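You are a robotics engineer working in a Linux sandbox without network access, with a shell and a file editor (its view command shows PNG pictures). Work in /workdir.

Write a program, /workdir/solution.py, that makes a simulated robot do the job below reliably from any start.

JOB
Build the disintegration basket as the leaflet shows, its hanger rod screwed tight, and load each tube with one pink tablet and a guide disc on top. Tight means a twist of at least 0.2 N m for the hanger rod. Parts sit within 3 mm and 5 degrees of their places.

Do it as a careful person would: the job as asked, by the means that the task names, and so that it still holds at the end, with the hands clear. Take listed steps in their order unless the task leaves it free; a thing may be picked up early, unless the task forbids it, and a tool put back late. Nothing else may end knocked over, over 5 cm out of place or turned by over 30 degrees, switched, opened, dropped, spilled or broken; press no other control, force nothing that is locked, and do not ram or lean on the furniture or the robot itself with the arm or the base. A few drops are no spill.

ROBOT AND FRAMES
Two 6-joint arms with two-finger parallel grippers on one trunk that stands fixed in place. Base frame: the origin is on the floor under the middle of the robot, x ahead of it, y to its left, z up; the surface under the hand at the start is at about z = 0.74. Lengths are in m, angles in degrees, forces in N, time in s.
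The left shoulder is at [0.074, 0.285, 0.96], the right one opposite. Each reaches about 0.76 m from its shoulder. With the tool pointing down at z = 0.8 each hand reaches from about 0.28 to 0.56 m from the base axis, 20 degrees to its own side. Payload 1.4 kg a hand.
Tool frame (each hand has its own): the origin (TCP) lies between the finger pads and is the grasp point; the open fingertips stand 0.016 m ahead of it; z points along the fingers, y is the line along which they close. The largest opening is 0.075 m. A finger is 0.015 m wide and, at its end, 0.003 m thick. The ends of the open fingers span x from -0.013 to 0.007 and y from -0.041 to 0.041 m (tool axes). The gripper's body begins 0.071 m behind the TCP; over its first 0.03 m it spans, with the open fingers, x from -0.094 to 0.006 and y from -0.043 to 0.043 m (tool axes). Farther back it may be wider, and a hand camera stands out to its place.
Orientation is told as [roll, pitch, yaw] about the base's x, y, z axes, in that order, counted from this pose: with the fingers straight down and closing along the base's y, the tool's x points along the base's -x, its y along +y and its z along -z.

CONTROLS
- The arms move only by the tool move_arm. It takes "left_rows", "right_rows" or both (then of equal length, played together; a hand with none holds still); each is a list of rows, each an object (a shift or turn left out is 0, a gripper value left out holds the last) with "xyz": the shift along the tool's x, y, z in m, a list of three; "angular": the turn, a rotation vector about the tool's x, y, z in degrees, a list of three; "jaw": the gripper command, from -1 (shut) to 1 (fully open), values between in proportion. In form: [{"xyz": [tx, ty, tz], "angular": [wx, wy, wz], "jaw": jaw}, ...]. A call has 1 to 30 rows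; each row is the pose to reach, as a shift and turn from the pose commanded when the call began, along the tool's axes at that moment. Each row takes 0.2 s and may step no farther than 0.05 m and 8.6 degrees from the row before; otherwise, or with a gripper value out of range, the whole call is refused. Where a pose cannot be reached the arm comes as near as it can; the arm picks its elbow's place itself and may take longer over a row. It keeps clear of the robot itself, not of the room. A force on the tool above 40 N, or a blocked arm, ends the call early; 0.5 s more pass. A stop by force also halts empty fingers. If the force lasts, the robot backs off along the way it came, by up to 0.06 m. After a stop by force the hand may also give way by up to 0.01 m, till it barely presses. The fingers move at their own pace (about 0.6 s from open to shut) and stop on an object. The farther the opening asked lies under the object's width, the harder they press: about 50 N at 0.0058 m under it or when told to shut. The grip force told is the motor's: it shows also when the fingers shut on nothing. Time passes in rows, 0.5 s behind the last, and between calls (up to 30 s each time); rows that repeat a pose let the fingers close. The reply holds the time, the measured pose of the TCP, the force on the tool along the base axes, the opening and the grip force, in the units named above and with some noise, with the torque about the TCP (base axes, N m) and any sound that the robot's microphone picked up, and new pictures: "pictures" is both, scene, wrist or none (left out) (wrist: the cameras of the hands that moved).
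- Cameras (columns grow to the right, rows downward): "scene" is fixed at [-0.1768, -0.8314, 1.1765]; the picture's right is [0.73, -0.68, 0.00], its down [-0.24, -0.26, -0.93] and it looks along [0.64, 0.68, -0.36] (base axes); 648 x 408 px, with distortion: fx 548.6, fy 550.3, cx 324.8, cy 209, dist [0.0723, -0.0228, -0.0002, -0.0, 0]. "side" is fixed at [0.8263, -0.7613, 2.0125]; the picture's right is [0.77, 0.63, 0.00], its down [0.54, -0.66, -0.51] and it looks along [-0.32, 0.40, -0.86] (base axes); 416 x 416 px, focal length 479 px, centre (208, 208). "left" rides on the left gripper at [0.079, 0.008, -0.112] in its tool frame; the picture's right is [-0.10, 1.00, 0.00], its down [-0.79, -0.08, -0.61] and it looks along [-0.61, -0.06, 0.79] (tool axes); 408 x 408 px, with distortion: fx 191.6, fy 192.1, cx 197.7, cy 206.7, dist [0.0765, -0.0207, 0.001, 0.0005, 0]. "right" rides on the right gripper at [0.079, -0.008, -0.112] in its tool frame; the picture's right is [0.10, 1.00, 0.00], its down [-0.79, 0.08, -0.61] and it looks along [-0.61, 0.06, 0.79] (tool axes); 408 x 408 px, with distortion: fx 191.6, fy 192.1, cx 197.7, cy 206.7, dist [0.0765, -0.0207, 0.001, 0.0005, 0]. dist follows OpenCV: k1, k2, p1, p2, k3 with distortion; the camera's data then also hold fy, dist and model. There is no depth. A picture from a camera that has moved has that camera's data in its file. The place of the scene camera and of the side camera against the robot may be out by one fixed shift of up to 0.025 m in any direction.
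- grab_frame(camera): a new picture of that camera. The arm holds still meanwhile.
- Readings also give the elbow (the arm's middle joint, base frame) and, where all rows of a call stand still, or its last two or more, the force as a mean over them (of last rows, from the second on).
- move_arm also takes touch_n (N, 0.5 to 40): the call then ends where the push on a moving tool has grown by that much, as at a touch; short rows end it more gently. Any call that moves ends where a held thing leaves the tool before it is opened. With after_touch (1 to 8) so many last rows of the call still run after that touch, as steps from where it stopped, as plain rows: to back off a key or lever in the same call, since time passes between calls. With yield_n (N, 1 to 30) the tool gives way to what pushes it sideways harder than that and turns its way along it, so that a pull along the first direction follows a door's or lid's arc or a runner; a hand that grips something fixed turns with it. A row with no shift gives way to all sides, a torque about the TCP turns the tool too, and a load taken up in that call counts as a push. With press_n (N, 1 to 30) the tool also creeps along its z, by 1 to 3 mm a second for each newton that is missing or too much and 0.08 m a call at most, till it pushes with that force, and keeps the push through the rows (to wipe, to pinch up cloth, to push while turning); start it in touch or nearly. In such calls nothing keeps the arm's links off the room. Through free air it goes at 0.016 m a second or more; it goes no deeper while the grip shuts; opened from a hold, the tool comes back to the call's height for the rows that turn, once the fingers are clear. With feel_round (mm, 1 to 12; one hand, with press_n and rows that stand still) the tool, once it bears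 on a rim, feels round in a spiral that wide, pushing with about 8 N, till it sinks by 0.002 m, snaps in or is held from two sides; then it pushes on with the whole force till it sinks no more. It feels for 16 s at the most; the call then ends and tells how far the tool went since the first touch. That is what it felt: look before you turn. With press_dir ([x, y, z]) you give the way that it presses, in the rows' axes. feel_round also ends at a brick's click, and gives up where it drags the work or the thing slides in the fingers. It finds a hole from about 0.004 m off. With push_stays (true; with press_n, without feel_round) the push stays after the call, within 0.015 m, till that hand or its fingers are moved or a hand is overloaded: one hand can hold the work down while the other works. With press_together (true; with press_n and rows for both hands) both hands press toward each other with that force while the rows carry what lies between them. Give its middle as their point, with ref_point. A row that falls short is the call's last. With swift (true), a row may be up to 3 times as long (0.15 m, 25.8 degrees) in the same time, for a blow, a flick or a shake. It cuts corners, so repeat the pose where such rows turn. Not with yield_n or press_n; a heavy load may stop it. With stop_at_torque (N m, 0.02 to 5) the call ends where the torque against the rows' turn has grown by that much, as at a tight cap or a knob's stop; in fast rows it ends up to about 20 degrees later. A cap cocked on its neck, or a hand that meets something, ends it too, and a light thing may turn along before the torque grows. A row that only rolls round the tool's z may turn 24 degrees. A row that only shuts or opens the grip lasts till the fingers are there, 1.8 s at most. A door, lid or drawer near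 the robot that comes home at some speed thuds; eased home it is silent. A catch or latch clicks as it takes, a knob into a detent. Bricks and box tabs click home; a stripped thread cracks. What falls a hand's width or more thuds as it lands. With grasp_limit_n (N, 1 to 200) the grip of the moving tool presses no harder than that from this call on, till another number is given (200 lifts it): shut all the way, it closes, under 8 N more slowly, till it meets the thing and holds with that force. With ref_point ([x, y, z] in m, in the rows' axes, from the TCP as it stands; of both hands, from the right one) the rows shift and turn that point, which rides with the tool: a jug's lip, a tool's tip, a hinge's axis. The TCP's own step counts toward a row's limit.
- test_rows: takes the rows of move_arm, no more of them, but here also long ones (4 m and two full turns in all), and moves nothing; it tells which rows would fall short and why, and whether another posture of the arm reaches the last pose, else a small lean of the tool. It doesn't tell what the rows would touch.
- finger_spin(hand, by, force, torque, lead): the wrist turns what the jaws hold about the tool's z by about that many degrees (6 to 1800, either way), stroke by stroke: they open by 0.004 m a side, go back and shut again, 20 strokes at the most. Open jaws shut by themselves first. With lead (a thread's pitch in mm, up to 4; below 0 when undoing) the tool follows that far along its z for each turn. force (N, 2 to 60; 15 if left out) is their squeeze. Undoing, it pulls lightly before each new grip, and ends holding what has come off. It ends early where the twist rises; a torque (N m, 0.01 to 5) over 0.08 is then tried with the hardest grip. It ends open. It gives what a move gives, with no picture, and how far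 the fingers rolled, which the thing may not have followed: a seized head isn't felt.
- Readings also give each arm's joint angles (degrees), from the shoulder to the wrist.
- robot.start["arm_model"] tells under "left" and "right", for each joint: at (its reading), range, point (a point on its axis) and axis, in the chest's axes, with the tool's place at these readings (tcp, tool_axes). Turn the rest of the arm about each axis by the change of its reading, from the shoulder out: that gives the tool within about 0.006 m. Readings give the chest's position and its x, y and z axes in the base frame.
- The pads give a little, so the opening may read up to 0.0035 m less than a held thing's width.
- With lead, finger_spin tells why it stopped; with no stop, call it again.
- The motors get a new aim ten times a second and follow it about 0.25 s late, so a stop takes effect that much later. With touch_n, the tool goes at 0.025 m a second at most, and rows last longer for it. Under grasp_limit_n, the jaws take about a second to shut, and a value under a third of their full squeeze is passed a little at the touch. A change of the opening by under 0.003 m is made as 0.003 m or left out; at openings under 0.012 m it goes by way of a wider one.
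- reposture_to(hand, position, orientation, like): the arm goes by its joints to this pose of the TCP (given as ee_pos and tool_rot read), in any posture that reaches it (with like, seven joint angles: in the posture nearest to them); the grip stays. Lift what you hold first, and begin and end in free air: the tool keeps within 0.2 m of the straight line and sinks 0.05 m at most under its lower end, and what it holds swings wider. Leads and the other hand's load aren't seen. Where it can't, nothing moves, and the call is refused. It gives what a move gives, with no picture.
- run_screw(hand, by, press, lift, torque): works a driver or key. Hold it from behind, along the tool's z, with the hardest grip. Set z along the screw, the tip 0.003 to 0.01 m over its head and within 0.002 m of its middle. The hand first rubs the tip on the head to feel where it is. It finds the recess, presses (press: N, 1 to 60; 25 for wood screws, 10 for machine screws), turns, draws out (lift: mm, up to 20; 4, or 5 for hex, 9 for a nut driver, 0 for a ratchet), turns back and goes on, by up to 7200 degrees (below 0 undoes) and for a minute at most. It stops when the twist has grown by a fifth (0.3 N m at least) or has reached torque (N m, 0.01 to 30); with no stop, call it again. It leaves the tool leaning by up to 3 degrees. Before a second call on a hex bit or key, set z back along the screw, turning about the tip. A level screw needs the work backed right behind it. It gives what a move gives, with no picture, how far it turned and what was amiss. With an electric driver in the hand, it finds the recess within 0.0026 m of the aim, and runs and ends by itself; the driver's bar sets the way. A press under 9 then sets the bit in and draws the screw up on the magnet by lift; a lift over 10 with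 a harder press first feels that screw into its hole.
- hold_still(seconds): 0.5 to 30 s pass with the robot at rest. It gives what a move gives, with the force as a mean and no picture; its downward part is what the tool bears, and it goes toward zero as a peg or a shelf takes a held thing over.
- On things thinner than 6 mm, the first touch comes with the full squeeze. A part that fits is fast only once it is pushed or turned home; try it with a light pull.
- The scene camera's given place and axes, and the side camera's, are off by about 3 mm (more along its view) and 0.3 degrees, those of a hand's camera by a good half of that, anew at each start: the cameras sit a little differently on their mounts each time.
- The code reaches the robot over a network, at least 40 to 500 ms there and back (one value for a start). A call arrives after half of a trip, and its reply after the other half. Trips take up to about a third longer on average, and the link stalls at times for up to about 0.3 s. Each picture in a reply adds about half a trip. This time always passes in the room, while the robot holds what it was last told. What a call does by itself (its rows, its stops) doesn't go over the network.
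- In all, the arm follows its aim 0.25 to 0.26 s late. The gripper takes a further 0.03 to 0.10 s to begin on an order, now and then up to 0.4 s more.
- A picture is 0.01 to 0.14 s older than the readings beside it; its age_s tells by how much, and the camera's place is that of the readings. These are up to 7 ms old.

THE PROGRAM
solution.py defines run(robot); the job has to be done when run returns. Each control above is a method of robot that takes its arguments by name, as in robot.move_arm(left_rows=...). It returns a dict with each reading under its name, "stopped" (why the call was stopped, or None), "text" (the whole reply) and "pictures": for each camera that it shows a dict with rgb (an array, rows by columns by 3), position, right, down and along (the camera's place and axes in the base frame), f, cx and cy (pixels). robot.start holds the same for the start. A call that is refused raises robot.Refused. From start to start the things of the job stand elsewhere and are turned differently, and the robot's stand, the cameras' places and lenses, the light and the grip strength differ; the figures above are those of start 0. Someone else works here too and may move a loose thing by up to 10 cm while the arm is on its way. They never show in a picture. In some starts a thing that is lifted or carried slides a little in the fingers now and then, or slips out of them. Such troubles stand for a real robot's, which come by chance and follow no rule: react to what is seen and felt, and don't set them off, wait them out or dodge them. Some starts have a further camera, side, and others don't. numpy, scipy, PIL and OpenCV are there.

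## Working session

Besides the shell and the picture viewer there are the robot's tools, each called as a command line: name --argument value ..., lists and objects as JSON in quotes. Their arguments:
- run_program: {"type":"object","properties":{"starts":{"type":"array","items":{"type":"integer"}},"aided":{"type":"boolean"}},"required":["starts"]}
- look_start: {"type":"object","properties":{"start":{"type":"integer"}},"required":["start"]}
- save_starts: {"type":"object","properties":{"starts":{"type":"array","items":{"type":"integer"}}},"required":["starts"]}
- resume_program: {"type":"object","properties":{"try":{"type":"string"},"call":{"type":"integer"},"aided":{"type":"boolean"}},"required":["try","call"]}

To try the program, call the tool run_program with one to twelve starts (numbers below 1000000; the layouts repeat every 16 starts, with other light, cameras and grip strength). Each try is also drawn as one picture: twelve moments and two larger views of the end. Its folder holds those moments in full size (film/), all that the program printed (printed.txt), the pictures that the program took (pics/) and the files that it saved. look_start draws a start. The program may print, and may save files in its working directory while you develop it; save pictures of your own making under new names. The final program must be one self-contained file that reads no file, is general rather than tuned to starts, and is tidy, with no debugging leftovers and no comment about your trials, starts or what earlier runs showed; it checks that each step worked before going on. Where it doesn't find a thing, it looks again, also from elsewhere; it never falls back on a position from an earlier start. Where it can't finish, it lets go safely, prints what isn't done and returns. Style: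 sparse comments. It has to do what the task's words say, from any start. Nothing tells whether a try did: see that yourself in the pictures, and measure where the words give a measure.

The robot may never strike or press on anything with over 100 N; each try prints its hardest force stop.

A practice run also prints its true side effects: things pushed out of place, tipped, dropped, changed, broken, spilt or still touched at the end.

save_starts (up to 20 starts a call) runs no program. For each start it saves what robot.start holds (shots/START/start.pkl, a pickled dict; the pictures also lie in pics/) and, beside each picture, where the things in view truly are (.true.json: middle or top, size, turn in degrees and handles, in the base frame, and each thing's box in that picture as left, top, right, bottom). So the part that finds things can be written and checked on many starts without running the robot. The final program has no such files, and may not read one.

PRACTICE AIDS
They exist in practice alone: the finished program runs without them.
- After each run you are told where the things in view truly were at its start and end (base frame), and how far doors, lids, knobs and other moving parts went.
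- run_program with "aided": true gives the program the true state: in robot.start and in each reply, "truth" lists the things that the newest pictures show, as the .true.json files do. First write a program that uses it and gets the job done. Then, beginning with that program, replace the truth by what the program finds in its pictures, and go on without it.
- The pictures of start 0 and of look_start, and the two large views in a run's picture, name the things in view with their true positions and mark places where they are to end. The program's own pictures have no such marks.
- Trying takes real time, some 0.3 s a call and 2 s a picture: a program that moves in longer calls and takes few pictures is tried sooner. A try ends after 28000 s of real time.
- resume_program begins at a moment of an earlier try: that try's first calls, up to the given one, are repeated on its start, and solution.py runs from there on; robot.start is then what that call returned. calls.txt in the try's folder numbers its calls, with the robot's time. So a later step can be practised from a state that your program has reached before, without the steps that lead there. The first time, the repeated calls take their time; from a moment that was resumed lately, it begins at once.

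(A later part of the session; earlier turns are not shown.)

```bash
cd /workdir; cat src/p7_site.py
```

```text
# ---------------------------------------------------------------- the workplace

PARK = (-30, 0.2, 1.0, 0)
SURVEY = [(-15, 0.26, 0.98, 0), (12, 0.26, 0.98, 0), (42, 0.26, 0.98, 0),
          (45, 0.44, 0.98, 15), (28, 0.44, 0.98, 15), (10, 0.44, 0.98, 15), (-10, 0.44, 0.98, 15)]
ELSEWHERE = [(0, 0.19, 0.95, -15), (30, 0.19, 0.95, -15), (55, 0.3, 0.98, 0),
             (48, 0.55, 0.97, 32), (34, 0.55, 0.97, 32), (20, 0.55, 0.97, 32), (4, 0.55, 0.97, 32), (-14, 0.55, 0.97, 32)]
OWN_WIDTH = 0.45  # to either side of the stand; what lies farther out is likely somebody else's
AMPLE_ROOM, LEAST_ROOM = 40 * MM, 15 * MM
SEATS = {TUBE: at(HOLES) @ shift(z=TUBE_LEN / 2 - POCKET_DEPTH),
         LID: shift(z=np.array([LID_TOP])),
         ROD: shift(z=np.array([HUB_TOP + 4 * MM])),
         TABLET: at(HOLES) @ shift(z=LID_TOP + 8 * MM),
         DISC: at(HOLES) @ shift(z=LID_TOP + 0.2 * MM)}
FINDERS = {TUBE: find_tubes, LID: find_lid, ROD: find_holder, DISC: find_discs, TABLET: find_tablets}


class Workplace:
    """The arms, and what they have seen of the bench."""

    def __init__(self, robot):
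        self.robot = robot
        self.arms = [Arm(robot, side) for side in ('left', 'right')]
        self.active = None
        self.base = None
        self.fixed, self.loose, self.fitted = [], [], []
        self.furniture, self.fences, self.holder = [], [], None
        self.empty = {kind: list(range(len(seats))) for kind, seats in SEATS.items()}
        self.failures = []

    @property
    def wanted(self):
        return {kind: len(seats) for kind, seats in self.empty.items()}

    @property
    def rod_in_holder(self):
        return at([*self.holder.place[:2], TABLE + HOLDER_FLOOR + ROD_LEN])

    def failures_of(self, kind, place):
        return sum(other is kind and norm((spot - place)[:2]) < 0.012 for other, spot in self.failures)

    def on_base(self, place):
        return norm((place - self.base[:3, 3])[:2]) < PLATE_R + 5 * MM

    def on_bench(self, place):
        """Whether a place is well behind the front edge of the bench."""
        return (place - self.base[:3, 3]) @ self.base[:3, 0] > -0.2

    def solids(self, but=None):
        return self.fixed + self.fences + [solid for thing in self.loose + self.fitted if thing is not but for solid in thing.solids]

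    def other_hand(self, arm):
        return post(at(self.arms[arm is self.arms[0]].tool[:3, 3] - [0, 0, 0.03]), 0.11, 0.4)

    def room(self, arm, joints, solids, opening, far=0.04):
        frames = [arm.root @ frame for frame in link_frames(joints)]
        riding = np.vstack([hand_balls(opening), arm.load])
        return np.minimum(clearance(solids + BODY, frames[3], riding, far), clearance(solids, frames[1], FOREARM_BALLS, far))

    def go(self, arm, goal, opening=None, look=False):
        """Takes the arm to these joint angles by the shortest of a few ways that is clear."""
        if np.isnan(goal).any():
            raise Setback('out of reach')
        if self.active not in (None, arm):
            self.park()
        self.active = arm
        solids = self.solids() + [self.other_hand(arm)]
        last_width = arm.opening if opening is None else opening

        def raised(q):
            above = arm.solve(shift(z=np.array([0.03, 0.06, 0.1, 0.15])) @ arm.pose(q))
            back = [[q - [0, angle, 0, 0, 0, 0]] for angle in (0.1, 0.2, 0.35, 0.55)]
            return [[]] + [[p] for p in above if not np.isnan(p).any()] + back

        def gaps(joints, far):
            return np.concatenate([self.room(arm, half, solids, width, far) for half, width
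                                   in zip(np.array_split(joints, 2), (max(arm.opening, last_width), last_width))])

        ways = [np.array([arm.joints] + up + down + [goal]) for up in raised(arm.joints) for down in raised(goal)]
        tried = []
        for way in sorted(ways, key=lambda way: norm(np.diff(forward(way)[:, :3, 3], axis=0)).sum() + 0.02 * len(way)):
            joints = np.vstack([np.linspace(a, b, int(abs(a - b).max() / 0.025) + 2) for a, b in zip(way, way[1:])])
            gap = gaps(joints, AMPLE_ROOM)
            gone = np.r_[0, np.cumsum(norm(np.diff(forward(joints)[:, :3, 3], axis=0)))]
            short, tight = ((np.minimum(room, np.minimum(gap[0] + slope * gone, gap[-1] + slope * (gone[-1] - gone))) - gap).max()
                            for room, slope in ((AMPLE_ROOM, 0.3), (LEAST_ROOM, 0.1)))
            tried.append((short + 3 * tight, tight, joints))
            if tried[-1][0] < 5 * MM + 0.2 * MM * len(tried):
                break
        _, tight, joints = min(tried, key=lambda way: way[0])
        print('  go', arm.side, len(tried), round(_ * 1e3), round(tight * 1e3), (arm.pose(goal)[:3, 3] * 1e3).round(), (goal / DEG).round())  #D
        if tight > 6 * MM or gap[-1] < 0:
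            raise Setback('no clear way')
        corners = (joints[:, None] == joints).all(-1).sum(1) > 1
        corners[[0, -1]] = True
        arm.travel(eased(joints, np.clip(gaps(joints, 0.08) * np.where(corners, 0.4, 1), 0.015, 0.08)), opening=opening, look=look)
        arm.check()
        return arm.look() if look else None

    def park(self):
        arm, self.active = self.active, None
        self.go(arm, arm.station(*PARK))
        self.active = None

    def survey(self, stations, aside=0):
        views = []
        for arm in sorted(self.arms, key=lambda arm: arm is not self.active):
            for swing, *rest in stations:
                with suppress(Setback):
                    views.append(self.go(arm, arm.station(swing + aside, *rest), 0, look=True))
        return views

    def calibration_poses(self, arm, view, base, count=6):
        """Postures of wide variety, well above the bench, from which the camera sees the base."""
        random = np.random.default_rng(0)
        places = base[:3, 3] + random.uniform([-0.25, -0.2, 0.14], [0.03, 0.2, 0.3], (40000, 3))
        yaw, lean, roll = random.uniform([-2.5, -1, -0.6], [2.5, 0.6, 0.6], (40000, 3)).T
        tools = at(places) @ rot(Z, yaw) @ rot(Y, lean) @ rot(X, roll) @ DOWN
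        q = arm.solve(tools, 6 * DEG)
        seen = carry(inv(tools @ arm.mount), base[None, :3, 3])[:, 0]
        uv = view.image_of(seen) - view.centre
        good = (abs(q[:, 0]) < 1.2) & (norm(seen) < 0.34) & (abs(uv - [0, -105]) < [120, 45]).all(1)
        q, tools = q[good], tools[good]
        behind = block(base @ shift(x=0.28), 0.4, 2, 1)
        q = q[clearance([block(base, 2, 2, 0.12), behind, *BODY, self.other_hand(arm)], tools, hand_balls(0)[::3]) > 0.01]
        chosen = [arm.joints]
        for _ in range(count if len(q) else 0):
            chosen.append(q[norm((q[:, None] - chosen) * [3, 2, 2, 1, 1, 0.6]).min(1).argmax()])
        return sorted(chosen[1:], key=lambda q: q[5])

    def calibrate(self, views):
        """Finds the base and the errors of the arms. Returns the views with those taken on the way."""
        calibration = Calibration(self.arms, [spot_fingertip([view for view in views if view.arm is arm]) for arm in self.arms])

        def add(view):
            fit = spot_base(view)
            if fit:
                calibration.add(view, fit)
            return view

        for view in views:
            add(view)
        if not calibration.sightings:
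            raise Setback('the lower plate was not found')
        calibration.solve()
        base = calibration.base
        self.fixed = [block(base @ shift(z=-0.02), 0.6, 1.4, 0.13), block(base @ shift(x=0.34), 0.3, 0.7, 0.22)]
        for arm in self.arms[::-1]:
            own = next(view for view in views if view.arm is arm)
            for q in self.calibration_poses(arm, own, base):
                with suppress(Setback):
                    views.append(add(self.go(arm, q, look=True)))
        calibration.solve()
        print('calibration', len(calibration.sightings), norm(calibration.misses).round(1), calibration.x[:3], [a.offset / DEG for a in self.arms])  #D
        self.calibration = calibration  #D
        self.base = calibration.base
        for view in views:
            view.update()
        balance_colours(views, self.base)
        return views

    def support(self, pose, kind, reach=0.008):
        """How far up a thing has to go to rest on the bench or the furniture; None if that is more than reach either way."""
        lifts = np.arange(-reach, reach, 0.25 * MM)
        balls = kind.balls * [0.25, 0.25, 1, 1] if is_upright(pose) else kind.balls
        free = clearance([solid for solid in self.fixed if solid.bears], shift(z=lifts) @ pose, balls) > 0
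        return lifts[free.argmax()] if free.any() and not free[0] else None

    def on_support(self, pose, kind, reach=0.008):
        return shift(z=self.support(pose, kind, reach) or 0) @ pose

    def across(self, place):
        return (place - self.base[:3, 3]) @ self.base[:3, 1]

    def merit(self, kind, fit):
        """High for a find that is well seen, lies within the job's part of the bench and rests on something."""
        merit = fit.quality - 3 * max(abs(self.across(fit.place)) - OWN_WIDTH, 0) - self.on_base(fit.place)
        if self.furniture and kind is not ROD:
            merit -= 0.3 * (self.support(fit.pose, kind) is None)
            merit -= 0.5 * any(solid.distance(fit.place) < 4 * MM for solid in self.fixed if solid.half[2] > 0.015)
        return merit

    def likeliest(self, kind, fits, count):
        """The best of the finds, without those that repeat a better one."""
        things = []
        for thing in sorted((Thing(kind, fit.pose, self.merit(kind, fit)) for fit in fits), key=lambda thing: -thing.merit):
            if thing.merit > 0.15 and all(norm((thing.place - other.place)[:2]) > kind.apart for other in things):
                things.append(thing)
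        return sorted(things, key=lambda thing: 0.1 * self.failures_of(kind, thing.place) - thing.merit)[:count]

    def take_stock(self, views, furnish):
        """Finds the things that are still wanted, and if asked also the furniture. Tells whether all were well seen."""
        plan, wanted = Plan(views, self.base, -0.27, 0.36, 0.64), self.wanted
        fits = {kind: FINDERS[kind](plan) for kind, count in wanted.items() if count}
        if furnish:
            self.furniture = []
            things = [thing for kind in fits for thing in self.likeliest(kind, fits[kind], wanted[kind])]
            self.furniture = furniture(plan, self.base, things)
        if ROD in fits and (furnish or self.holder is None or self.failures_of(ROD, self.holder.place)):
            self.holder = next(iter(self.likeliest(ROD, fits[ROD], 1)), self.holder)
        self.fixed = self.furniture + ([Solid(self.holder.pose, HOLDER)] if self.holder else [])
        things = [thing for kind in fits if kind is not ROD for thing in self.likeliest(kind, fits[kind], wanted[kind])]
        for thing in things:
            thing.pose = self.on_support(thing.pose, thing.kind)
        if wanted[ROD] and self.holder:
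            things.append(Thing(ROD, self.rod_in_holder, self.holder.merit))
        for kind in fits:  #D
            print(kind.name, [(round(float(f.merit), 2), *(f.place * 1e3).round().astype(int).tolist()) for f in self.likeliest(kind, fits[kind], wanted[kind] + 2)])  #D
        self.loose = [thing for thing in self.loose if self.on_base(thing.place)] + things
        edges = [side * max([OWN_WIDTH + 0.02] + [side * self.across(thing.place) + 0.07 for thing in things]) for side in (-1, 1)]
        self.fences = [block(self.base @ shift(0.1, edge + 0.3 * np.sign(edge), TABLE - PLATE_Z), 0.5, 0.6, 0.12) for edge in edges]
        return all(self.in_sight(kind) >= count for kind, count in wanted.items())

    def in_sight(self, kind):
        return sum(thing.kind is kind and thing.merit > 0.35 for thing in self.loose)

    def look_round(self, views=(), furnish=False):
        """Takes stock of the bench, and looks again from elsewhere if something is missing."""
        aside = 7 * np.sin(2.4 * len(self.failures))
        views = list(views) or self.survey(SURVEY, aside)
        self.check_fitted(views)
        if not self.take_stock(views, furnish):
            self.take_stock(views + self.survey(ELSEWHERE, aside), furnish)

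    def check_fitted(self, views):
        """While the tubes stand free, sees that none has been knocked out of its pocket."""
        for k in range(len(HOLES) * bool(self.empty[LID])):
            if k not in self.empty[TUBE]:
                tube = min(self.fitted, key=lambda thing: norm(thing.place - (self.base @ SEATS[TUBE][k])[:3, 3]))
                fit = Fit(best_views(views, tube.place + [0, 0, TUBE.top]), rim_shape, tube.pose, slack(1, 1, 0.01, 0.01), (3, 2, 1.5))
                print('  rim', k, round(fit.quality, 2), (fit.place - tube.place) * 1e3)  #D
                if fit.quality < 0.3:
                    self.fitted.remove(tube)
                    self.empty[TUBE].append(k)
```

```bash
cd /workdir; cat src/p2_view.py
```

```text
# ---------------------------------------------------------------- pictures

def sample(image, uv, mode=cv2.INTER_LINEAR):
    uv = np.asarray(uv, np.float32)
    flat = uv.reshape(-1, uv.shape[-2], 2)
    values = cv2.remap(image, flat, None, mode, borderMode=cv2.BORDER_REPLICATE)
    return values.reshape(uv.shape[:-1] + image.shape[2:])


def is_teal(rgb):
    r, g, b = np.moveaxis(cv2.blur(rgb, (3, 3)), -1, 0)
    return (r < 0.6 * g) & (g > 0.52 * b) & (g < 1.05 * b) & (b > 0.2 * np.median(b))


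def is_blue(colour):
    return (colour[..., 2] > 1.45 * colour[..., 1]) & (colour[..., 2] > 0.8)


class View:
    """One picture of a hand camera. Its pose follows the arm's calibration."""

    def __init__(self, arm, picture):
        self.arm, self.opening = arm, arm.opening
        self.rgb = picture['rgb'].astype(np.float32)
        self.focal = np.array([picture['f'], picture.get('fy', picture['f'])])
        self.centre = np.array([picture['cx'], picture['cy']]) - 0.5
        self.dist = np.array(picture.get('dist', np.zeros(5)), float)
        given = at(picture['position'])
        given[:3, :3] = Rotation.from_matrix(np.transpose([picture[k] for k in ('right', 'down', 'along')])).as_matrix()
        self.reading = inverse(at(-arm.told_root) @ given @ inv(CAMERA_MOUNT[arm.side]))
        self.reading[0] -= arm.slack
        self.update()
        self.open_sky = self.not_hidden_by_hand()

    @cached_property
    def colour(self):
        """The picture with the bench top as (1, 1, 1)."""
        some = cv2.blur(self.rgb, (3, 3))[20:260:3, ::3][self.open_sky[20:260:3, ::3] > 0] + 0.01
        relative = some / self.arm.bench_colour
        hue = np.ptp(relative, axis=1) / relative.mean(1)
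        return self.rgb / np.median(some[hue <= max(0.15, np.quantile(hue, 0.2))], 0)

    @cached_property
    def grey(self):
        return self.colour.mean(2)

    @property
    def relief(self):
        """The same, for edges that may be bright on either side."""
        return self.grey

    @cached_property
    def green(self):
        """The tint of the glass: on grey it looks green, on the blue rack pale. NaN where it cannot be told."""
        colour = cv2.GaussianBlur(self.colour, (0, 0), 0.8)
        green = colour @ np.float32([-0.5, 1, -0.5])
        blue = cv2.morphologyEx(is_blue(colour).astype(np.uint8), cv2.MORPH_CLOSE, np.ones((25, 25), np.uint8))
        unclear = cv2.dilate(blue | is_teal(self.colour), np.ones((7, 7), np.uint8)) > 0
        level = np.clip(128 + 400 * np.where(unclear, 0, green), 0, 255).astype(np.uint8)
        green = np.where(unclear, np.nan, green - (cv2.medianBlur(level, 91) - np.float32(127.5)) / 400)
        rack = cv2.erode(blue, np.ones((5, 5), np.uint8)) > 0
        if rack.any():
            pale = colour[rack, 0] / (colour[rack, 2] + 0.01)
            green[rack] = 0.3 * (pale - np.median(pale))
        return green

    @cached_property
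    def pink(self):
        return self.colour @ np.float32([1, -1, 0])

    def update(self):
        self.tool = self.arm.pose(self.arm.to_true(self.reading))
        self.pose = self.tool @ self.arm.mount
        self.eye = self.pose[:3, 3]

    def image_of(self, local):
        x, y = np.moveaxis(local[..., :2] / np.maximum(local[..., 2:], 0.3 * norm(local)[..., None]), -1, 0)
        k1, k2, p1, p2 = self.dist[:4]
        r = x * x + y * y
        gain = 1 + k1 * np.minimum(r, 2.5) + k2 * np.minimum(r, 2.5) ** 2
        return np.stack([x * gain + 2 * p1 * x * y + p2 * (r + 2 * x * x),
                         y * gain + p1 * (r + 2 * y * y) + 2 * p2 * x * y], -1) * self.focal + self.centre

    def pixel(self, points):
        return self.image_of((points - self.eye) @ self.pose[:3, :3])

    def ray(self, uv):
        K = np.array([[self.focal[0], 0, self.centre[0]], [0, self.focal[1], self.centre[1]], [0, 0, 1]])
        flat = cv2.undistortPoints(np.array(uv, float).reshape(-1, 1, 2), K, self.dist)[:, 0]
        return unit(np.c_[flat, np.ones(len(flat))] @ self.pose[:3, :3].T).reshape(np.shape(uv)[:-1] + (3,))

    def at_height(self, uv, z):
        d = self.ray(uv)
        return self.eye + d * ((z - self.eye[2]) / np.minimum(d[..., 2], -0.02))[..., None]

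    def not_hidden_by_hand(self):
        mask = np.zeros(self.rgb.shape[:2], np.uint8)
        mask[2:-2, 2:-2] = 1
        finger = FINGER + [0, self.opening / 2, 0]
        body = np.transpose(grid((-0.094, 0.008), (-0.052, 0.052), (-0.058, -0.15)))
        parts = [finger[(finger[:, 2] >= low) & (finger[:, 2] <= high)] * [1, side, 1]
                 for side in (-1, 1) for low, high in ((-0.017, 1), (-1, -0.015))]
        for part in parts + [body]:
            uv = self.image_of(carry(inv(self.arm.mount), part))
            cv2.fillConvexPoly(mask, cv2.convexHull(uv.round().astype(np.int32)), 0)
        return cv2.erode(mask, np.ones((5, 5), np.uint8))

    def shows(self, points):
        return sample(self.open_sky, self.pixel(np.atleast_2d(points)), cv2.INTER_NEAREST) > 0

    def plan(self, image, xs, ys, z):
        """The picture laid onto a level plane, and where that plane is in view."""
        uv = self.pixel(np.stack(np.broadcast_arrays(xs[:, None], ys[None, :], z), -1))
        return sample(image, uv), sample(self.open_sky, uv, cv2.INTER_NEAREST) > 0


# ---------------------------------------------------------------- fitting outlines to pictures

FAINTEST = {'grey': 0.025, 'relief': 0.035, 'green': 0.012, 'pink': 0.05}


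def circle(centre, radius, count, eye):
    """Points, tangents and outward normals of a level circle, and which points face the eye."""
    a = (np.arange(count) + 0.5) * 2 * np.pi / count
    out = np.c_[np.cos(a), np.sin(a), 0 * a]
    points = np.asarray(centre) + radius * out
    return points, np.cross([0, 0, 1.], out), out, ((eye - points) * out).sum(1) > 0


def outline(*pieces):
    """Joins pieces (points, tangents, directions to the darker side, which of them to keep)."""
    return [np.concatenate([piece[k][piece[3]] for piece in pieces]) for k in range(3)]


def behind_post(points, eye, centre, radius, low, high):
    """Which points an upright cylinder hides from the eye."""
    heights = np.linspace(low, high, 8)[:, None]
    t = np.clip((heights - points[:, 2]) / (eye[2] - points[:, 2]), 0, 1)[..., None]
    crossing = points + t * (eye - points)
    return ((norm(crossing[..., :2] - centre[:2]) < radius) & (t[..., 0] > 0)).any(0)


def find_edges(view, channel, T, points, tangents, darker, reach):
    """Searches across each point of an outline for a step in a channel, or a bright line if it has no dark side."""
    image = getattr(view, channel)
    uv, along, across = (view.pixel(carry(T, points + 1e-4 * d)) for d in (0, tangents, darker))
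    along = unit(along - uv + 1e-12)
    normal = along[:, ::-1] * [-1, 1]
    normal *= np.where(((across - uv) * normal).sum(1) < 0, -1, 1)[:, None]
    steps = np.arange(-reach - 2, reach + 2.01, 0.5)
    line = uv[:, None] + normal[:, None] * steps[:, None]
    profile = sum(sample(image, line + k * along[:, None], cv2.INTER_CUBIC) for k in (-0.8, 0, 0.8)) / 3
    known = ~np.isnan(profile[:, len(steps) // 2])
    ridge = profile[:, 4:-4] - (profile[:, :-8] + profile[:, 8:]) / 2
    response = np.where(norm(darker)[:, None] > 0, profile[:, 3:-5] - profile[:, 5:-3], ridge / 2)
    response = np.nan_to_num(abs(response) if channel == 'relief' else response)
    before, here, after = response[:, :-2], response[:, 1:-1], response[:, 2:]
    steps = steps[5:-5]
    peaks = np.where((here >= before) & (here > after), here, 0)
    best = np.arange(len(uv)), (peaks * np.exp(-0.5 * (steps / reach) ** 2)).argmax(1)
    offset = steps[best[1]] + (before - after)[best] / (4 * np.minimum((before - 2 * here + after)[best], -1e-6))
    seen = known & (sample(view.open_sky, uv, cv2.INTER_NEAREST) > 0)
    found = seen & (peaks[best] > FAINTEST[channel])
    return SimpleNamespace(view=view, points=points[found], uv=(uv + normal * offset[:, None])[found], normal=normal[found],
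                           is_step=(norm(darker[found]) > 0) & (channel != 'relief'), sought=seen.sum())


class Fit:
    """The pose of an outline that best matches some pictures, held near a guess by slack (in its own axes)."""

    GLOW = 0.3  # pixels by which bright faces may look larger than they are

    def __init__(self, views, shape, guess, slack, reaches=(4, 3, 2, 1.5)):
        slack = np.diag(slack) if np.ndim(slack) == 1 else slack
        x = np.zeros(7)
        probes = np.vstack([np.zeros(6), np.eye(6) * 1e-5])
        for reach in reaches:
            T = guess @ twist(slack @ x[:6])
            edges = [find_edges(view, channel, T, *lines, reach) for view in views
                     for channel, lines in shape(carry(inv(T), view.eye[None])[0]).items()]
            glow = self.GLOW * np.concatenate([e.is_step for e in edges])
            for _ in range(3):
                T = guess @ twist(slack @ x[:6] + probes)
                errors = np.hstack([((e.view.pixel(carry(T, e.points)) - e.uv) * e.normal).sum(-1) for e in edges])
                miss = errors[0] + glow * x[6]
                slope = np.vstack([slack.T @ (errors[1:] - errors[0]) * 1e5, glow])
                weighted = slope / (1 + (miss / (0.25 * reach)) ** 2) / 0.6 ** 2
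                information = weighted @ slope.T + np.eye(7)
                x -= np.linalg.solve(information, weighted @ miss + x)
        self.pose = guess @ twist(slack @ x[:6])
        self.place = self.pose[:3, 3]
        self.spread = slack @ inv(information)[:6, :6] @ slack.T
        self.edges, self.miss = edges, miss  #D
        self.count = int((abs(miss) < 0.7).sum())
        self.quality = self.count / max(sum(e.sought for e in edges), 1)


def slack(across, up, tilt, spin):
    return [across * MM, across * MM, up * MM, tilt * DEG, tilt * DEG, spin * DEG]


def slack_about(frame, amounts):
    """Slack along and about the axes of a frame that is given in the fitted thing's own."""
    return untwist(frame @ twist(np.diag(amounts) * 1e-3) @ inv(frame)).T * 1e3


def hole_rims(eye, near_radius, far_radius, far_drop, holes=HOLES):
    for centre in holes:
        points, tangents, out, near = circle(centre, near_radius, 24, eye)
        points[~near] = centre + far_radius * out[~near] - [0, 0, far_drop]
        yield points, tangents, -out, np.ones(24, bool)


def base_shape(eye, open_holes=HOLES):
    """The lower plate on its stand, about the middle of the plate's top."""
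    points, tangents, out, near = circle((0, 0, 0), PLATE_R, 72, eye)
    points[near, 2] = -6.4 * MM
    pieces = [(points, tangents, out, np.ones(72, bool)), *hole_rims(eye, 13.95 * MM, 13.4 * MM, 1 * MM, open_holes)]
    for x, y in itertools.product((-63 * MM, 63 * MM), repeat=2):
        pieces.append(circle((x, y, -14.7 * MM), 4 * MM, 10, eye)[:3] + (np.ones(10, bool),))
    return {'grey': outline(*pieces)}


def lid_shape(eye):
    """The top plate, about the middle of its flat top."""
    pieces = [circle((0, 0, 0), PLATE_R, 72, eye)[:3] + (np.ones(72, bool),)]
    pieces += hole_rims(eye, 11.7 * MM, 10.7 * MM, 1.5 * MM)
    seen = [~behind_post(piece[0], eye, np.zeros(3), HUB_R + MM, 0, HUB_HEIGHT) for piece in pieces]
    return {'grey': outline(*[piece[:3] + (keep,) for piece, keep in zip(pieces, seen)])}


def cylinder_pieces(eye, radius, low, high, count):
    """The silhouette of a cylinder along z."""
    for z, end_in_view in ((low, eye[2] < low), (high, eye[2] > high)):
        points, tangents, out, near = circle((0, 0, z), radius, count, eye)
        yield points, tangents, unit(out + [0, 0, 1 if z == high else -1]), near != end_in_view
    zs = np.linspace(low, high, int(count * (high - low) / (2 * np.pi * radius)) + 3)[1:-1]
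    for side in (-1, 1):
        angle = bearing(eye) + side * np.arccos(min(radius / norm(eye[:2]), 1))
        out = np.tile([np.cos(angle), np.sin(angle), 0], (len(zs), 1))
        yield radius * out + np.outer(zs, [0, 0, 1]), 0 * out + [0, 0, 1], out, np.full(len(zs), norm(eye[:2]) > 1.3 * radius)


def box_shape(size):
    """The silhouette of a dark box."""
    def shape(eye):
        half, pieces = np.array(size) / 2, []
        for axis, a, b in itertools.product(range(3), (-1, 1), (-1, 1)):
            i, j = (axis + 1) % 3, (axis + 2) % 3
            points = np.zeros((min(int(size[axis] / 0.005), 16), 3))
            points[:, axis] = np.linspace(-0.88, 0.88, len(points)) * half[axis]
            points[:, i], points[:, j] = a * half[i], b * half[j]
            inward = 0 * points - a * np.eye(3)[i] - b * np.eye(3)[j]
            on_outline = (a * eye[i] > half[i]) != (b * eye[j] > half[j])
            pieces.append((points, 0 * points + np.eye(3)[axis], inward, np.full(len(points), on_outline)))
        return {'grey': outline(*pieces)}
    return shape


def rim_shape(eye, heights=(TUBE_LEN / 2,)):
    """The bright cut end of a tube."""
    rings = [circle((0, 0, z), 12 * MM, 24, eye) for z in heights]
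    return {'grey': outline(*[(points, tangents, 0 * out, np.ones(24, bool)) for points, tangents, out, _ in rings])}


def tube_shape(eye):
    return {'green': outline(*cylinder_pieces(eye, TUBE_R, -TUBE_LEN / 2, TUBE_LEN / 2, 16)),
            **rim_shape(eye, (-TUBE_LEN / 2, TUBE_LEN / 2))}


def tablet_shape(eye):
    return {'pink': outline(*cylinder_pieces(eye, TABLET_R, -TABLET_THICK / 2, TABLET_THICK / 2, 20))}


def rod_shape(eye):
    shaft = list(cylinder_pieces(eye, ROD_R, -ROD_LEN, -KNOB_R * eye[2] / norm(eye[:2]) - 2 * MM, 24))
    return {'relief': outline(*cylinder_pieces(eye, KNOB_R, 0, KNOB_HEIGHT, 28), shaft[0], *shaft[2:])}


def disc_shape(eye):
    return {'grey': outline(circle((0, 0, DISC_THICK / 2), DISC_R, 28, eye)[:3] + (np.ones(28, bool),))}


def fingertip_shape(eye):
    """The silhouette of the shut fingers, about their end."""
    side, back = grid((-1, 1), np.arange(3, 22, 2) * MM)
    flanks = np.c_[0 * side, side * (1.76 * MM + 0.177 * back), -back], np.c_[0 * side, -0.177 * side, side ** 2], np.outer(side, [0, -1, 0])
    end = np.outer([-0.6, 0, 0.6], [0, MM, 0]), np.tile([0, 1, 0], (3, 1)), np.tile([0, 0, -1], (3, 1))
    return {'grey': [np.vstack(pair) for pair in zip(flanks, end)]}


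def match_bores(view, guess, slack):
    """The pose of a disc, from the five dark bores in its top, and how clearly they show."""
    lines = np.ones((1, 7)), np.ones((5, 1)), np.eye(5), np.eye(5)[::-1]
    light = np.minimum.reduce([cv2.morphologyEx(view.grey, cv2.MORPH_CLOSE, np.uint8(line)) for line in lines])
    spots = cv2.GaussianBlur(1 - view.grey / (light + 0.01), (0, 0), 0.6)
    random = np.random.default_rng(0)
    x, spins = random.normal(size=(30000, 6)), random.uniform(0, np.pi / 2, 30000)
    for spread in (0.25, 0.15, 0.08, 0.04, 0.02, 0):
        poses = guess @ twist(x @ slack.T) @ rot(Z, spins)
        darkness = np.maximum(sample(spots, view.pixel(carry(poses, BORES)), cv2.INTER_CUBIC), 0)
        best = np.argsort(0.001 * norm(x) ** 2 - np.sqrt(darkness).mean(1))[:300]
        pose, clearness = poses[best[0]], np.sort(darkness[best[0]])[1]
        x = np.repeat(x[best], 15, 0) + spread * random.normal(size=(4500, 6))
        spins = np.repeat(spins[best], 15) + 0.4 * spread * random.normal(size=4500)
    return pose, clearness
```

```bash
cd /workdir; cat src/p5_find.py; cat off.py; cat t84.py; cat t78.py t77.py
```

```text
# ---------------------------------------------------------------- finding things

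def balance_colours(views, base):
    """Takes the colour of the bench round the stand as each camera's grey."""
    u, v = grid(np.arange(-0.1, 0.12, 0.01), np.arange(-0.4, 0.4, 0.01))
    points = carry(base, np.c_[u, v, 0 * u + TABLE - PLATE_Z])
    for arm in {view.arm for view in views}:
        own = [view for view in views if view.arm is arm]
        colours = np.vstack([sample(view.rgb, view.pixel(points))[view.shows(points)] for view in own])
        dull = np.ptp(colours, axis=1) < 0.35 * colours.max(1)
        arm.bench_colour = np.median(colours[dull], 0)
    for view in views:
        for channel in ('colour', 'grey', 'green', 'pink'):
            vars(view).pop(channel, None)


def ring_of(inner, outer, cell):
    half = int(outer / cell)
    radius = np.hypot(*np.mgrid[-half:half + 1, -half:half + 1]) * cell
    return ((radius >= inner) & (radius <= outer)).astype(np.float32)


class Plan:
    """Plan views of a part of the bench, fused from several pictures."""

    CELL = 2 * MM

    def __init__(self, views, frame, near, far, half_width):
        self.views, self.frame = views, frame @ shift(near, -half_width, -frame[2, 3])
        self.shape = int((far - near) / self.CELL), int(2 * half_width / self.CELL)
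        self.middle, self.pixels = frame[:3, 3], {}

    def point(self, row, column, z):
        return (self.frame @ shift(row * self.CELL, column * self.CELL, z))[..., :3, 3]

    def cell(self, points):
        return carry(inv(self.frame), np.atleast_2d(points))[..., :2] / self.CELL

    def fuse(self, channel, z):
        """The median of the pictures at a height, of a channel or a function of the view; NaN where none shows it."""
        if z not in self.pixels:
            cells = np.dstack([*np.indices(self.shape) * self.CELL, np.full(self.shape, z)])
            points = carry(self.frame, cells).astype(np.float32)
            self.pixels[z] = []
            for view in self.views:
                uv = view.pixel(points).astype(np.float32)
                shown = (sample(view.open_sky, uv, cv2.INTER_NEAREST) > 0) & (norm(points - view.eye) < 0.66)
                self.pixels[z].append((uv, shown))
        images = [channel(view) if callable(channel) else getattr(view, channel) for view in self.views]
        stack = np.array([np.where(shown, sample(image, uv), np.nan) for image, (uv, shown) in zip(images, self.pixels[z])])
        stack.sort(0)
        count = (~np.isnan(stack)).sum(0, keepdims=True)
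        return sum(np.take_along_axis(stack, k, 0)[0] for k in (np.maximum(count - 1, 0) // 2, count // 2)) / 2

    def peaks(self, score, least, apart):
        score = np.nan_to_num(score, nan=-9)
        rows, columns = np.nonzero((score == ndimage.maximum_filter(score, int(2 * apart / self.CELL) + 1)) & (score > least))
        return sorted(zip(score[rows, columns], rows, columns), reverse=True)

    def rectangles(self, image, length, width, turns, most=1, band=0.012):
        """Poses on the bench where a rectangle stands out most above its border."""
        half = int((np.hypot(length, width) / 2 + band) / self.CELL)
        u, v = np.mgrid[-half:half + 1, -half:half + 1] * self.CELL
        scores = []
        for turn in turns:
            along, across = u * np.cos(turn) + v * np.sin(turn), v * np.cos(turn) - u * np.sin(turn)
            out = np.maximum(abs(along) - length / 2, abs(across) - width / 2)
            inside, border = (out < 0) & (out > -2 * band), (out > 0) & (out < band)
            scores.append(cv2.filter2D(image, -1, np.float32(inside / inside.sum() - border / border.sum())))
        scores = np.array(scores)
        return [at(self.point(row, column, TABLE)) @ rot(Z, bearing(self.frame[:3, 0]) + turns[scores[:, row, column].argmax()])
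                for _, row, column in self.peaks(scores.max(0), 0.03, 0.03)[:most]]

    def patches(self, mask, least):
        """Rectangles (pose, length, width) round the parts of a mask that are wider than least, the largest first."""
        mask = cv2.morphologyEx(mask.astype(np.uint8), cv2.MORPH_OPEN, ring_of(0, least / 2, self.CELL).astype(np.uint8))
        contours = cv2.findContours(mask, cv2.RETR_EXTERNAL, cv2.CHAIN_APPROX_NONE)[0]
        for contour in sorted(contours, key=cv2.contourArea, reverse=True):
            (row, column), size, turn = cv2.minAreaRect(contour[..., ::-1].copy())
            yield (at(self.point(row, column, TABLE)) @ rot(Z, bearing(self.frame[:3, 0]) + turn * DEG),
                   *(np.array(size) + 1) * self.CELL)

    def mean_over(self, image, inner, outer):
        """The mean over a ring round each cell."""
        ring = ring_of(inner, outer, self.CELL)
        return cv2.filter2D(image, -1, ring / ring.sum())


def lying(place, direction):
    return at(place) @ rot(Z, direction) @ rot(Y, np.pi / 2)


def best_views(views, place, most=6):
    return sorted((view for view in views if view.shows(place)[0]), key=lambda view: norm(view.eye - place))[:most]


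def find_tubes(plan):
    layers = [np.nan_to_num(plan.fuse('green', TABLE + z)) for z in (0.013, 0.04, 0.066)]
    upright = np.minimum.reduce([plan.mean_over(layer, 0, 9 * MM) for layer in layers])
    top = np.nan_to_num(plan.fuse('grey', TABLE + TUBE_LEN), nan=1)
    rim = plan.mean_over(top, 10.5 * MM, 13.5 * MM) - np.maximum(plan.mean_over(top, 5 * MM, 8 * MM), plan.mean_over(top, 16 * MM, 19 * MM))
    peaks = plan.peaks(upright, 0.018, 0.015)[:20] + plan.peaks(rim * (upright > 0.02), 0.04, 0.015)[:10]
    guesses = [(at(plan.point(row, column, TABLE + TUBE_LEN / 2 + 2 * MM)), slack(15, 4, 0.5, 0.01)) for _, row, column in peaks]
    low = plan.mean_over(layers[0], 0, 7 * MM)
    turns = np.arange(0, 180, 10) * DEG

    def moved(along, across, turn):
        row, column = carry(rot(Z, turn), np.array([[along, across, 0]]))[0, :2] / plan.CELL
        return cv2.warpAffine(low, np.array([[1, 0, -column], [0, 1, -row]]), low.shape[::-1])

    flat = np.array([np.minimum.reduce([moved(along, 0, turn) for along in (-0.029, -0.01, 0.01, 0.029)])
                     - sum(np.maximum(moved(0, across, turn), 0) for across in (-0.024, 0.024)) / 2 for turn in turns])
    for _, row, column in plan.peaks(flat.max(0), 0.018, 0.02)[:12]:
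        direction = bearing(plan.frame[:3, 0]) + turns[flat[:, row, column].argmax()]
        guesses.append((lying(plan.point(row, column, TABLE + TUBE_R), direction), np.array([2, 10, 10, 140, 30, 0.1]) * MM))
    return [Fit(best_views(plan.views, guess[:3, 3]), tube_shape, guess, room, (6, 4, 3, 2, 1.5))
            for guess, room in guesses if best_views(plan.views, guess[:3, 3])]


def find_tablets(plan):
    pink = np.fmax.reduce([plan.fuse('pink', TABLE + z) for z in (0.004, 0.011, 0.018)])
    pink = np.nan_to_num(pink)
    score = plan.mean_over(pink, 0, 4 * MM) - plan.mean_over(np.maximum(pink, 0), 14 * MM, 18 * MM)
    fits = []
    for _, row, column in plan.peaks(score, 0.1, 0.008)[:20]:
        place = plan.point(row, column, TABLE + 0.006)
        if best_views(plan.views, place):
            fits.append(Fit(best_views(plan.views, place), tablet_shape, at(place), slack(10, 6, 1, 0.01), (5, 3, 2, 1.5)))
    return fits


def find_discs(plan):
    fits = []
    for z in (TABLE + 0.0235, TABLE + DISC_THICK):
        grey = np.nan_to_num(plan.fuse('grey', z), nan=1)
        brightest = cv2.dilate(plan.mean_over(grey, 0, 3 * MM), ring_of(20 * MM, 23 * MM, plan.CELL).astype(np.uint8))
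        for _, row, column in plan.peaks(plan.mean_over(grey, 0, 9 * MM) - brightest, 0.15, 0.012)[:14]:
            place = plan.point(row, column, z - DISC_THICK / 2)
            if best_views(plan.views, place):
                fits.append(Fit(best_views(plan.views, place), disc_shape, at(place), slack(6, 1.5, 0.5, 0.01), (3, 2, 1.5)))
    return fits


def find_lid(plan):
    fits = []
    grey = np.nan_to_num(plan.fuse('grey', TABLE + LID_THICK), nan=1)
    places = plan.point(*np.indices(plan.shape), TABLE)
    grey[norm((places - plan.middle)[..., :2]) < 0.065] = 0.7
    for _ in range(3):
        _, row, column, turn = match_plate(grey, plan.CELL, 11 * MM)
        guess = at(plan.point(row, column, TABLE + LID_THICK)) @ rot(Z, bearing(plan.frame[:3, 0]) + turn)
        grey[norm((places - guess[:3, 3])[..., :2]) < PLATE_R] = 0.7
        if best_views(plan.views, guess[:3, 3]):
            fits.append(Fit(best_views(plan.views, guess[:3, 3]), lid_shape, guess, slack(6, 2, 1, 6)))
    return fits


def find_disc_rack(plan, discs):
    """The dark rack under the row of discs."""
    dark = -np.clip(np.nan_to_num(plan.fuse('grey', TABLE + 0.004), nan=1), 0.5, 1.05)
    guesses = plan.rectangles(dark, *DISC_RACK[:2], np.arange(0, 180, 3) * DEG, 3)
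    if len(discs) > 1:
        a, b = max(itertools.combinations(discs, 2), key=lambda pair: norm(pair[0] - pair[1]))
        guesses += [at([*(a + b)[:2] / 2, TABLE]) @ rot(Z, bearing(a - b)) @ shift(y=side * RAIL_OFFSET) for side in (-1, 1)]
    fits = [Fit(best_views(plan.views, guess[:3, 3]), box_shape(DISC_RACK), guess @ shift(z=DISC_RACK[2] / 2), slack(4, 1, 0.1, 3), (3, 2, 1.5))
            for guess in guesses if best_views(plan.views, guess[:3, 3])]
    best = max(fits, key=lambda fit: fit.quality + 0.1 * sum(norm(disc - fit.place) < 0.13 for disc in discs), default=None)
    return best and at([*best.place[:2], TABLE]) @ rot(Z, bearing(best.pose[:3, 0]))


def find_leaflet_foot(plan):
    """The middle of the leaflet's lower edge, with x pointing behind it."""
    grey = np.clip(np.nan_to_num(plan.fuse('grey', TABLE + 0.003), nan=1), 0.9, 1.5)
    grey[:int(plan.cell(plan.middle)[0, 0] + 0.06 / plan.CELL)] = 1
    u, v = np.mgrid[-110:111, -110:111] * plan.CELL
    best = (0, 0, 0, 0)
    for turn in np.arange(-30, 30.1, 1.5) * DEG:
        behind, along = u * np.cos(turn) + v * np.sin(turn), v * np.cos(turn) - u * np.sin(turn)
        step = np.sign(behind) * (abs(behind) < 0.012) * (abs(along) < 0.21)
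        _, score, _, (column, row) = cv2.minMaxLoc(cv2.filter2D(grey, -1, np.float32(step / abs(step).sum())))
        best = max(best, (score, row, column, turn))
    return at(plan.point(best[1], best[2], TABLE)) @ rot(Z, bearing(plan.frame[:3, 0]) + best[3]) if best[0] > 0.06 else None


def find_holder(plan):
    top = np.nan_to_num(plan.fuse('grey', TABLE + HOLDER[2]), nan=1)
    foot = np.nan_to_num(plan.fuse('grey', TABLE + 0.004), nan=1)
    grey = np.clip(np.maximum(top, foot), 0.5, 1.1)
    block = plan.mean_over(grey, 0.05, 0.065) - plan.mean_over(grey, 0, 0.026)
    hole = np.minimum(plan.mean_over(top, 0.011, 0.02), 0.85) - plan.mean_over(top, 0, 0.005)
    away = norm((plan.point(*np.indices(plan.shape), TABLE) - plan.middle)[..., :2])
    fits = []
    for _, row, column in plan.peaks((np.minimum(hole, 0.4 * block) + 0.2 * hole) * (away > 0.1) * (away < 0.45), 0.02, 0.015)[:16]:
        guess = at(plan.point(row, column, TABLE + HOLDER[2] / 2))
        views = best_views(plan.views, guess[:3, 3], 5)
        fits += [Fit(views, box_shape(HOLDER), guess @ rot(Z, turn), slack(4, 1, 0.1, 10), (3, 2, 1.5))
                 for turn in np.arange(0, 90, 15) * DEG if views]
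    return fits
import glob,sys,os,json
exec(''.join(open(f).read() for f in sorted(glob.glob('/workdir/src/p[0-9]*.py'))+['/workdir/src/dev.py']));print=_print
def load(run):
    d=_pickle.load(open(glob.glob(f'/workdir/runs/{run}/log.pkl')[-1],'rb'));L=d['log']
    class R: start=L[0][2]
    arms=[Arm(R,s) for s in('left','right')];V=[]
    for i,(name,kw,rep) in enumerate(L):
        for a in arms:
            if a.side+'_width' in rep: a.take(rep)
            if i and a.side in (rep.get('pictures') or {}):
                v=View(a,rep['pictures'][a.side]);v.tag=kw.get('tag');v.i=i;v.rep=rep;V.append(v)
    return arms,V,d
def truth(d):
    T={}
    for name,kw,rep in d['log']:
        for t in rep.get('truth',[]): T[(t['name'],tuple(np.round(t['centre'],2)))]=t
    return list(T.values())
def save(f,im): cv2.imwrite(f,np.clip(im,0,255).astype(np.uint8)[...,::-1] if im.ndim==3 else np.clip(im,0,255).astype(np.uint8))
def tile(ims,cols):
    ims=list(ims)+[ims[0]*0]*(-len(ims)%cols)
    return np.vstack([np.hstack(ims[k:k+cols]) for k in range(0,len(ims),cols)])
def calibrated(run):
    arms,V,d=load(run);C=Calibration(arms,np.ones((2,3)))
    for v in V:
        f=spot_base(v)
        if f:C.add(v,f)
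    C.solve()
    for v in V:v.update()
    return arms,V,d,C
def lay(k):
    """calibrated survey of layout k; truth in my frame"""
    run=f'00[67]_start{k+16}';arms,V,d=load(run);c=_pickle.load(open('/workdir/v/cal16.pkl','rb'))[k];C=Calibration(arms,np.ones((2,3)));C.x=c['x']
    for arm,*e in zip(arms,*C.errors(C.x)): arm.root,arm.offset,arm.mount=e
    for v in V:v.update()
    g=inv(_pickle.load(open('/workdir/v/gauge.pkl','rb'))[run])
    T=[dict(t,p=carry(g,np.array([t['centre']]))[0]) for t in c['truth']]
    return arms,V,C,T
_lay=lay
def lay(k):
    arms,V,C,T=_lay(k)
    balance_colours(V,C.base)
    return arms,V,C,T
def state(run,call=None):
    fs=glob.glob(f'/workdir/runs/{run}*/st*.pkl');f=max(fs,key=lambda f:int(f.split('/st')[-1][:-4])) if call is None else [f for f in fs if f.endswith(f'/st{call}.pkl')][-1]
    class R: start={}
    return undump(open(f,'rb').read(),R)
def replay(run):
    """job at the end, and the views of the run with its calibration"""
    job=state(run);d=_pickle.load(open(glob.glob(f'/workdir/runs/{run}*/log.pkl')[-1],'rb'));V=[]
    for i,(name,kw,rep) in enumerate(d['log']):
        for a in job.arms:
            if a.side+'_width' in rep: a.take(rep)
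            rows=kw.get(a.side+'_rows')
            if rows and kw.get('pictures'): a.slack=0.
            if i and a.side in (rep.get('pictures') or {}):
                v=View(a,rep['pictures'][a.side]);v.tag=kw.get('tag');v.i=i+d.get('first',0);v.rep=rep;V.append(v)
    return job,V,d
def crop(v,p,size=(96,96),S=5,gain=1.3,fits=()):
    u=v.pixel(np.array(p)[None])[0].round();w,h=size
    im=cv2.resize(cv2.getRectSubPix(v.rgb,size,(float(u[0])+.5,float(u[1])+.5)),None,fx=S,fy=S,interpolation=cv2.INTER_CUBIC)*gain
    for (shape,T),c in zip(fits,[(255,0,0),(255,255,0),(0,255,0),(255,0,255)]):
        for pts in shape(carry(inv(T),v.eye[None])[0]).values():
            for q in (v.pixel(carry(T,pts[0]))-u+[w/2-1,h/2-1]+.5)*S: cv2.circle(im,tuple(q.round().astype(int).tolist()),1,c,-1)
    cv2.putText(im,f'{getattr(v,"i","")} {getattr(v,"tag","")}',(3,14),0,.5,(255,255,0),1)
    return im
def surveyed(run):
    """job with the first stock-taking's views"""
    job,V,d=replay(run)
    n=min(int(f.split('/st')[-1][:-4]) for f in glob.glob(f'/workdir/runs/{run}*/st*.pkl'))
    return state(run,n),[v for v in V if v.i<=n],d
def lazy(run):
    """job, log and a generator of views"""
    job=state(run);d=_pickle.load(open(glob.glob(f'/workdir/runs/{run}*/log.pkl')[-1],'rb'))
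    def gen(lo=0,hi=1e9,tags=None):
        for i,(name,kw,rep) in enumerate(d['log']):
            for a in job.arms:
                if a.side+'_width' in rep: a.take(rep)
                if kw.get(a.side+'_rows') and kw.get('pictures'): a.slack=0.
                c=i+d.get('first',0)
                if i and a.side in (rep.get('pictures') or {}) and lo<=c<=hi and (tags is None or kw.get('tag') in tags):
                    v=View(a,rep['pictures'][a.side]);v.tag=kw.get('tag');v.i=c;v.rep=rep;yield v
    return job,gen,d
import sys,gc
exec(open('off.py').read())
# disc in the tool frame by truth (gauge from the fitted tubes): before closing, after, lifted, at the gate; in level axes (forward, side, up)
for run in sys.argv[1:]:
    job=state(run);d=_pickle.load(open(glob.glob(f'/workdir/runs/{run}*/log.pkl')[-1],'rb'));L=d['log'];print(run)
    tu=np.array([t['centre'] for _,_,r in L[-300:] for t in r.get('truth',[]) if 'tube' in t['name'] and abs(t['centre'][2]-.799)<.0015]);H=carry(job.base,HOLES)
    g=np.mean([np.mean([t-H[k] for t in tu if norm((t-H[k])[:2])<.012],0) for k in range(6)],0)*[1,1,0]
    def rel(i,side):
        a=job.arms[side=='right'];rep=L[i][2]
        if side+'_width' not in rep: return None
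        a.take(rep);a.slack=.15*DEG;c=(a.tool@shift(.007,0,.015))[:3,3]
        T=[np.array(t['centre'])-g for t in rep.get('truth',[]) if 'disc' in t['name'] and norm(np.array(t['centre'])-c)<.015]
        return T and (T[0]-c)@rot(Z,bearing(a.tool[:3,1])-np.pi/2)[:3,:3]*1e3
    for i,(n,kw,rep) in enumerate(L):
        for side in('left','right'):
            if kw.get(side+'_rows') and kw.get('grasp_limit_n')==40:
                j=next(j for j in range(i-1,0,-1) if L[j][0]=='move_arm')
                lows=[r for r in (rel(k,side) for k in range(i+2,min(i+14,len(L)))) if r is not None and len(r)]
                a=job.arms[side=='right'];a.take(rep)
                print('  ',i+d['first'],side[0],'L%d'%round(np.arccos(-a.tool[2,2])/DEG),'before',np.round(rel(j,side),1),'shut',np.round(rel(i,side),1),'up',np.round(rel(i+1,side),1),'over lid',np.round(np.mean(lows,0),1) if lows else '')
    del d,L;gc.collect()
import sys,gc
exec(open('off.py').read())
# per disc release: hole, lean, width/force before, first truth after
for run in sys.argv[1:]:
    job=state(run);d=_pickle.load(open(glob.glob(f'/workdir/runs/{run}*/log.pkl')[-1],'rb'));L=d['log'];print(run)
    for i,(n,kw,rep) in enumerate(L):
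        for side in('left','right'):
            rows=kw.get(side+'_rows')
            if rows and 'jaw' in rows[0] and min(abs((rows[0]['jaw']+1)/2*.075-w) for w in(.0267,.0242))<.0005 and kw['tag'] in('in','low'):
                prev=next(r for _,_,r in L[i-1::-1] if side+'_ee_pos' in r);p=np.array(rep[side+'_ee_pos']);a=job.arms[side=='right'];a.take(rep);c=(a.tool@shift(z=.014))[:3,3]
                k=norm(carry(job.base,HOLES)[:,:2]-c[:2]).argmin();h=carry(job.base,HOLES)[k]
                seq=[]
                for j in range(i-2,len(L)):
                    for t in L[j][2].get('truth',[]):
                        if 'disc' in t['name'] and norm(t['centre'][:2]-h[:2])<.014:
                            e=(round(t['centre'][2]*1e3),t['tilt'])
                            if not seq or abs(np.array(seq[-1][1:])-e).max()>2 or j<=i: seq.append((j-i,*e))
                print('  ',i+d['first'],k,side[0],'L%d'%round(np.arccos(-a.tool[2,2])/DEG),'move',((p-prev[side+'_ee_pos'])*1e3).round(1),'F',np.round(prev[side+'_wrist_force']),'w%.1f'%(prev[side+'_width']*1e3),' '.join('%d:%d/%d'%e for e in seq[:7]))
    del d,L;gc.collect()
import sys,gc
exec(open('off.py').read())
# per tube: tablet offset before / after disc, disc tilt
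for run in sys.argv[1:]:
    d=_pickle.load(open(glob.glob(f'/workdir/runs/{run}*/log.pkl')[-1],'rb'))
    tubes={};hist={}
    for i,(n,kw,rep) in enumerate(d['log']):
        for t in rep.get('truth',[]):
            if 'tube' in t['name'] and abs(t['centre'][2]-.799)<.0015: 
                k=next((k for k in tubes if norm(np.array(k)-t['centre'][:2])<.01),tuple(t['centre'][:2]));tubes[k]=np.array(t['centre'][:2])
    for i,(n,kw,rep) in enumerate(d['log']):
        for t in rep.get('truth',[]):
            for k,c in tubes.items():
                if norm(c-t['centre'][:2])<.01 and t['centre'][2]<.8 and t['name'][-4:] in('disc','blet'):
                    e=(t['name'][-4:],*((t['centre'][:2]-c)*1e3).round().astype(int).tolist(),round(t['centre'][2]*1e3),t['tilt'])
                    h=hist.setdefault(k,[]);same=[x for x in h if x[0]==e[0]]
                    if not same or max(abs(np.array(same[-1][1:])-e[1:]))>1: h.append(e)
    print(run)
    for k,h in hist.items(): print('  ',' '.join('%s(%d,%d,%d;%d)'%(e[0][0].upper().replace('B','T'),*e[1:]) for e in h))
    del d;gc.collect()
```

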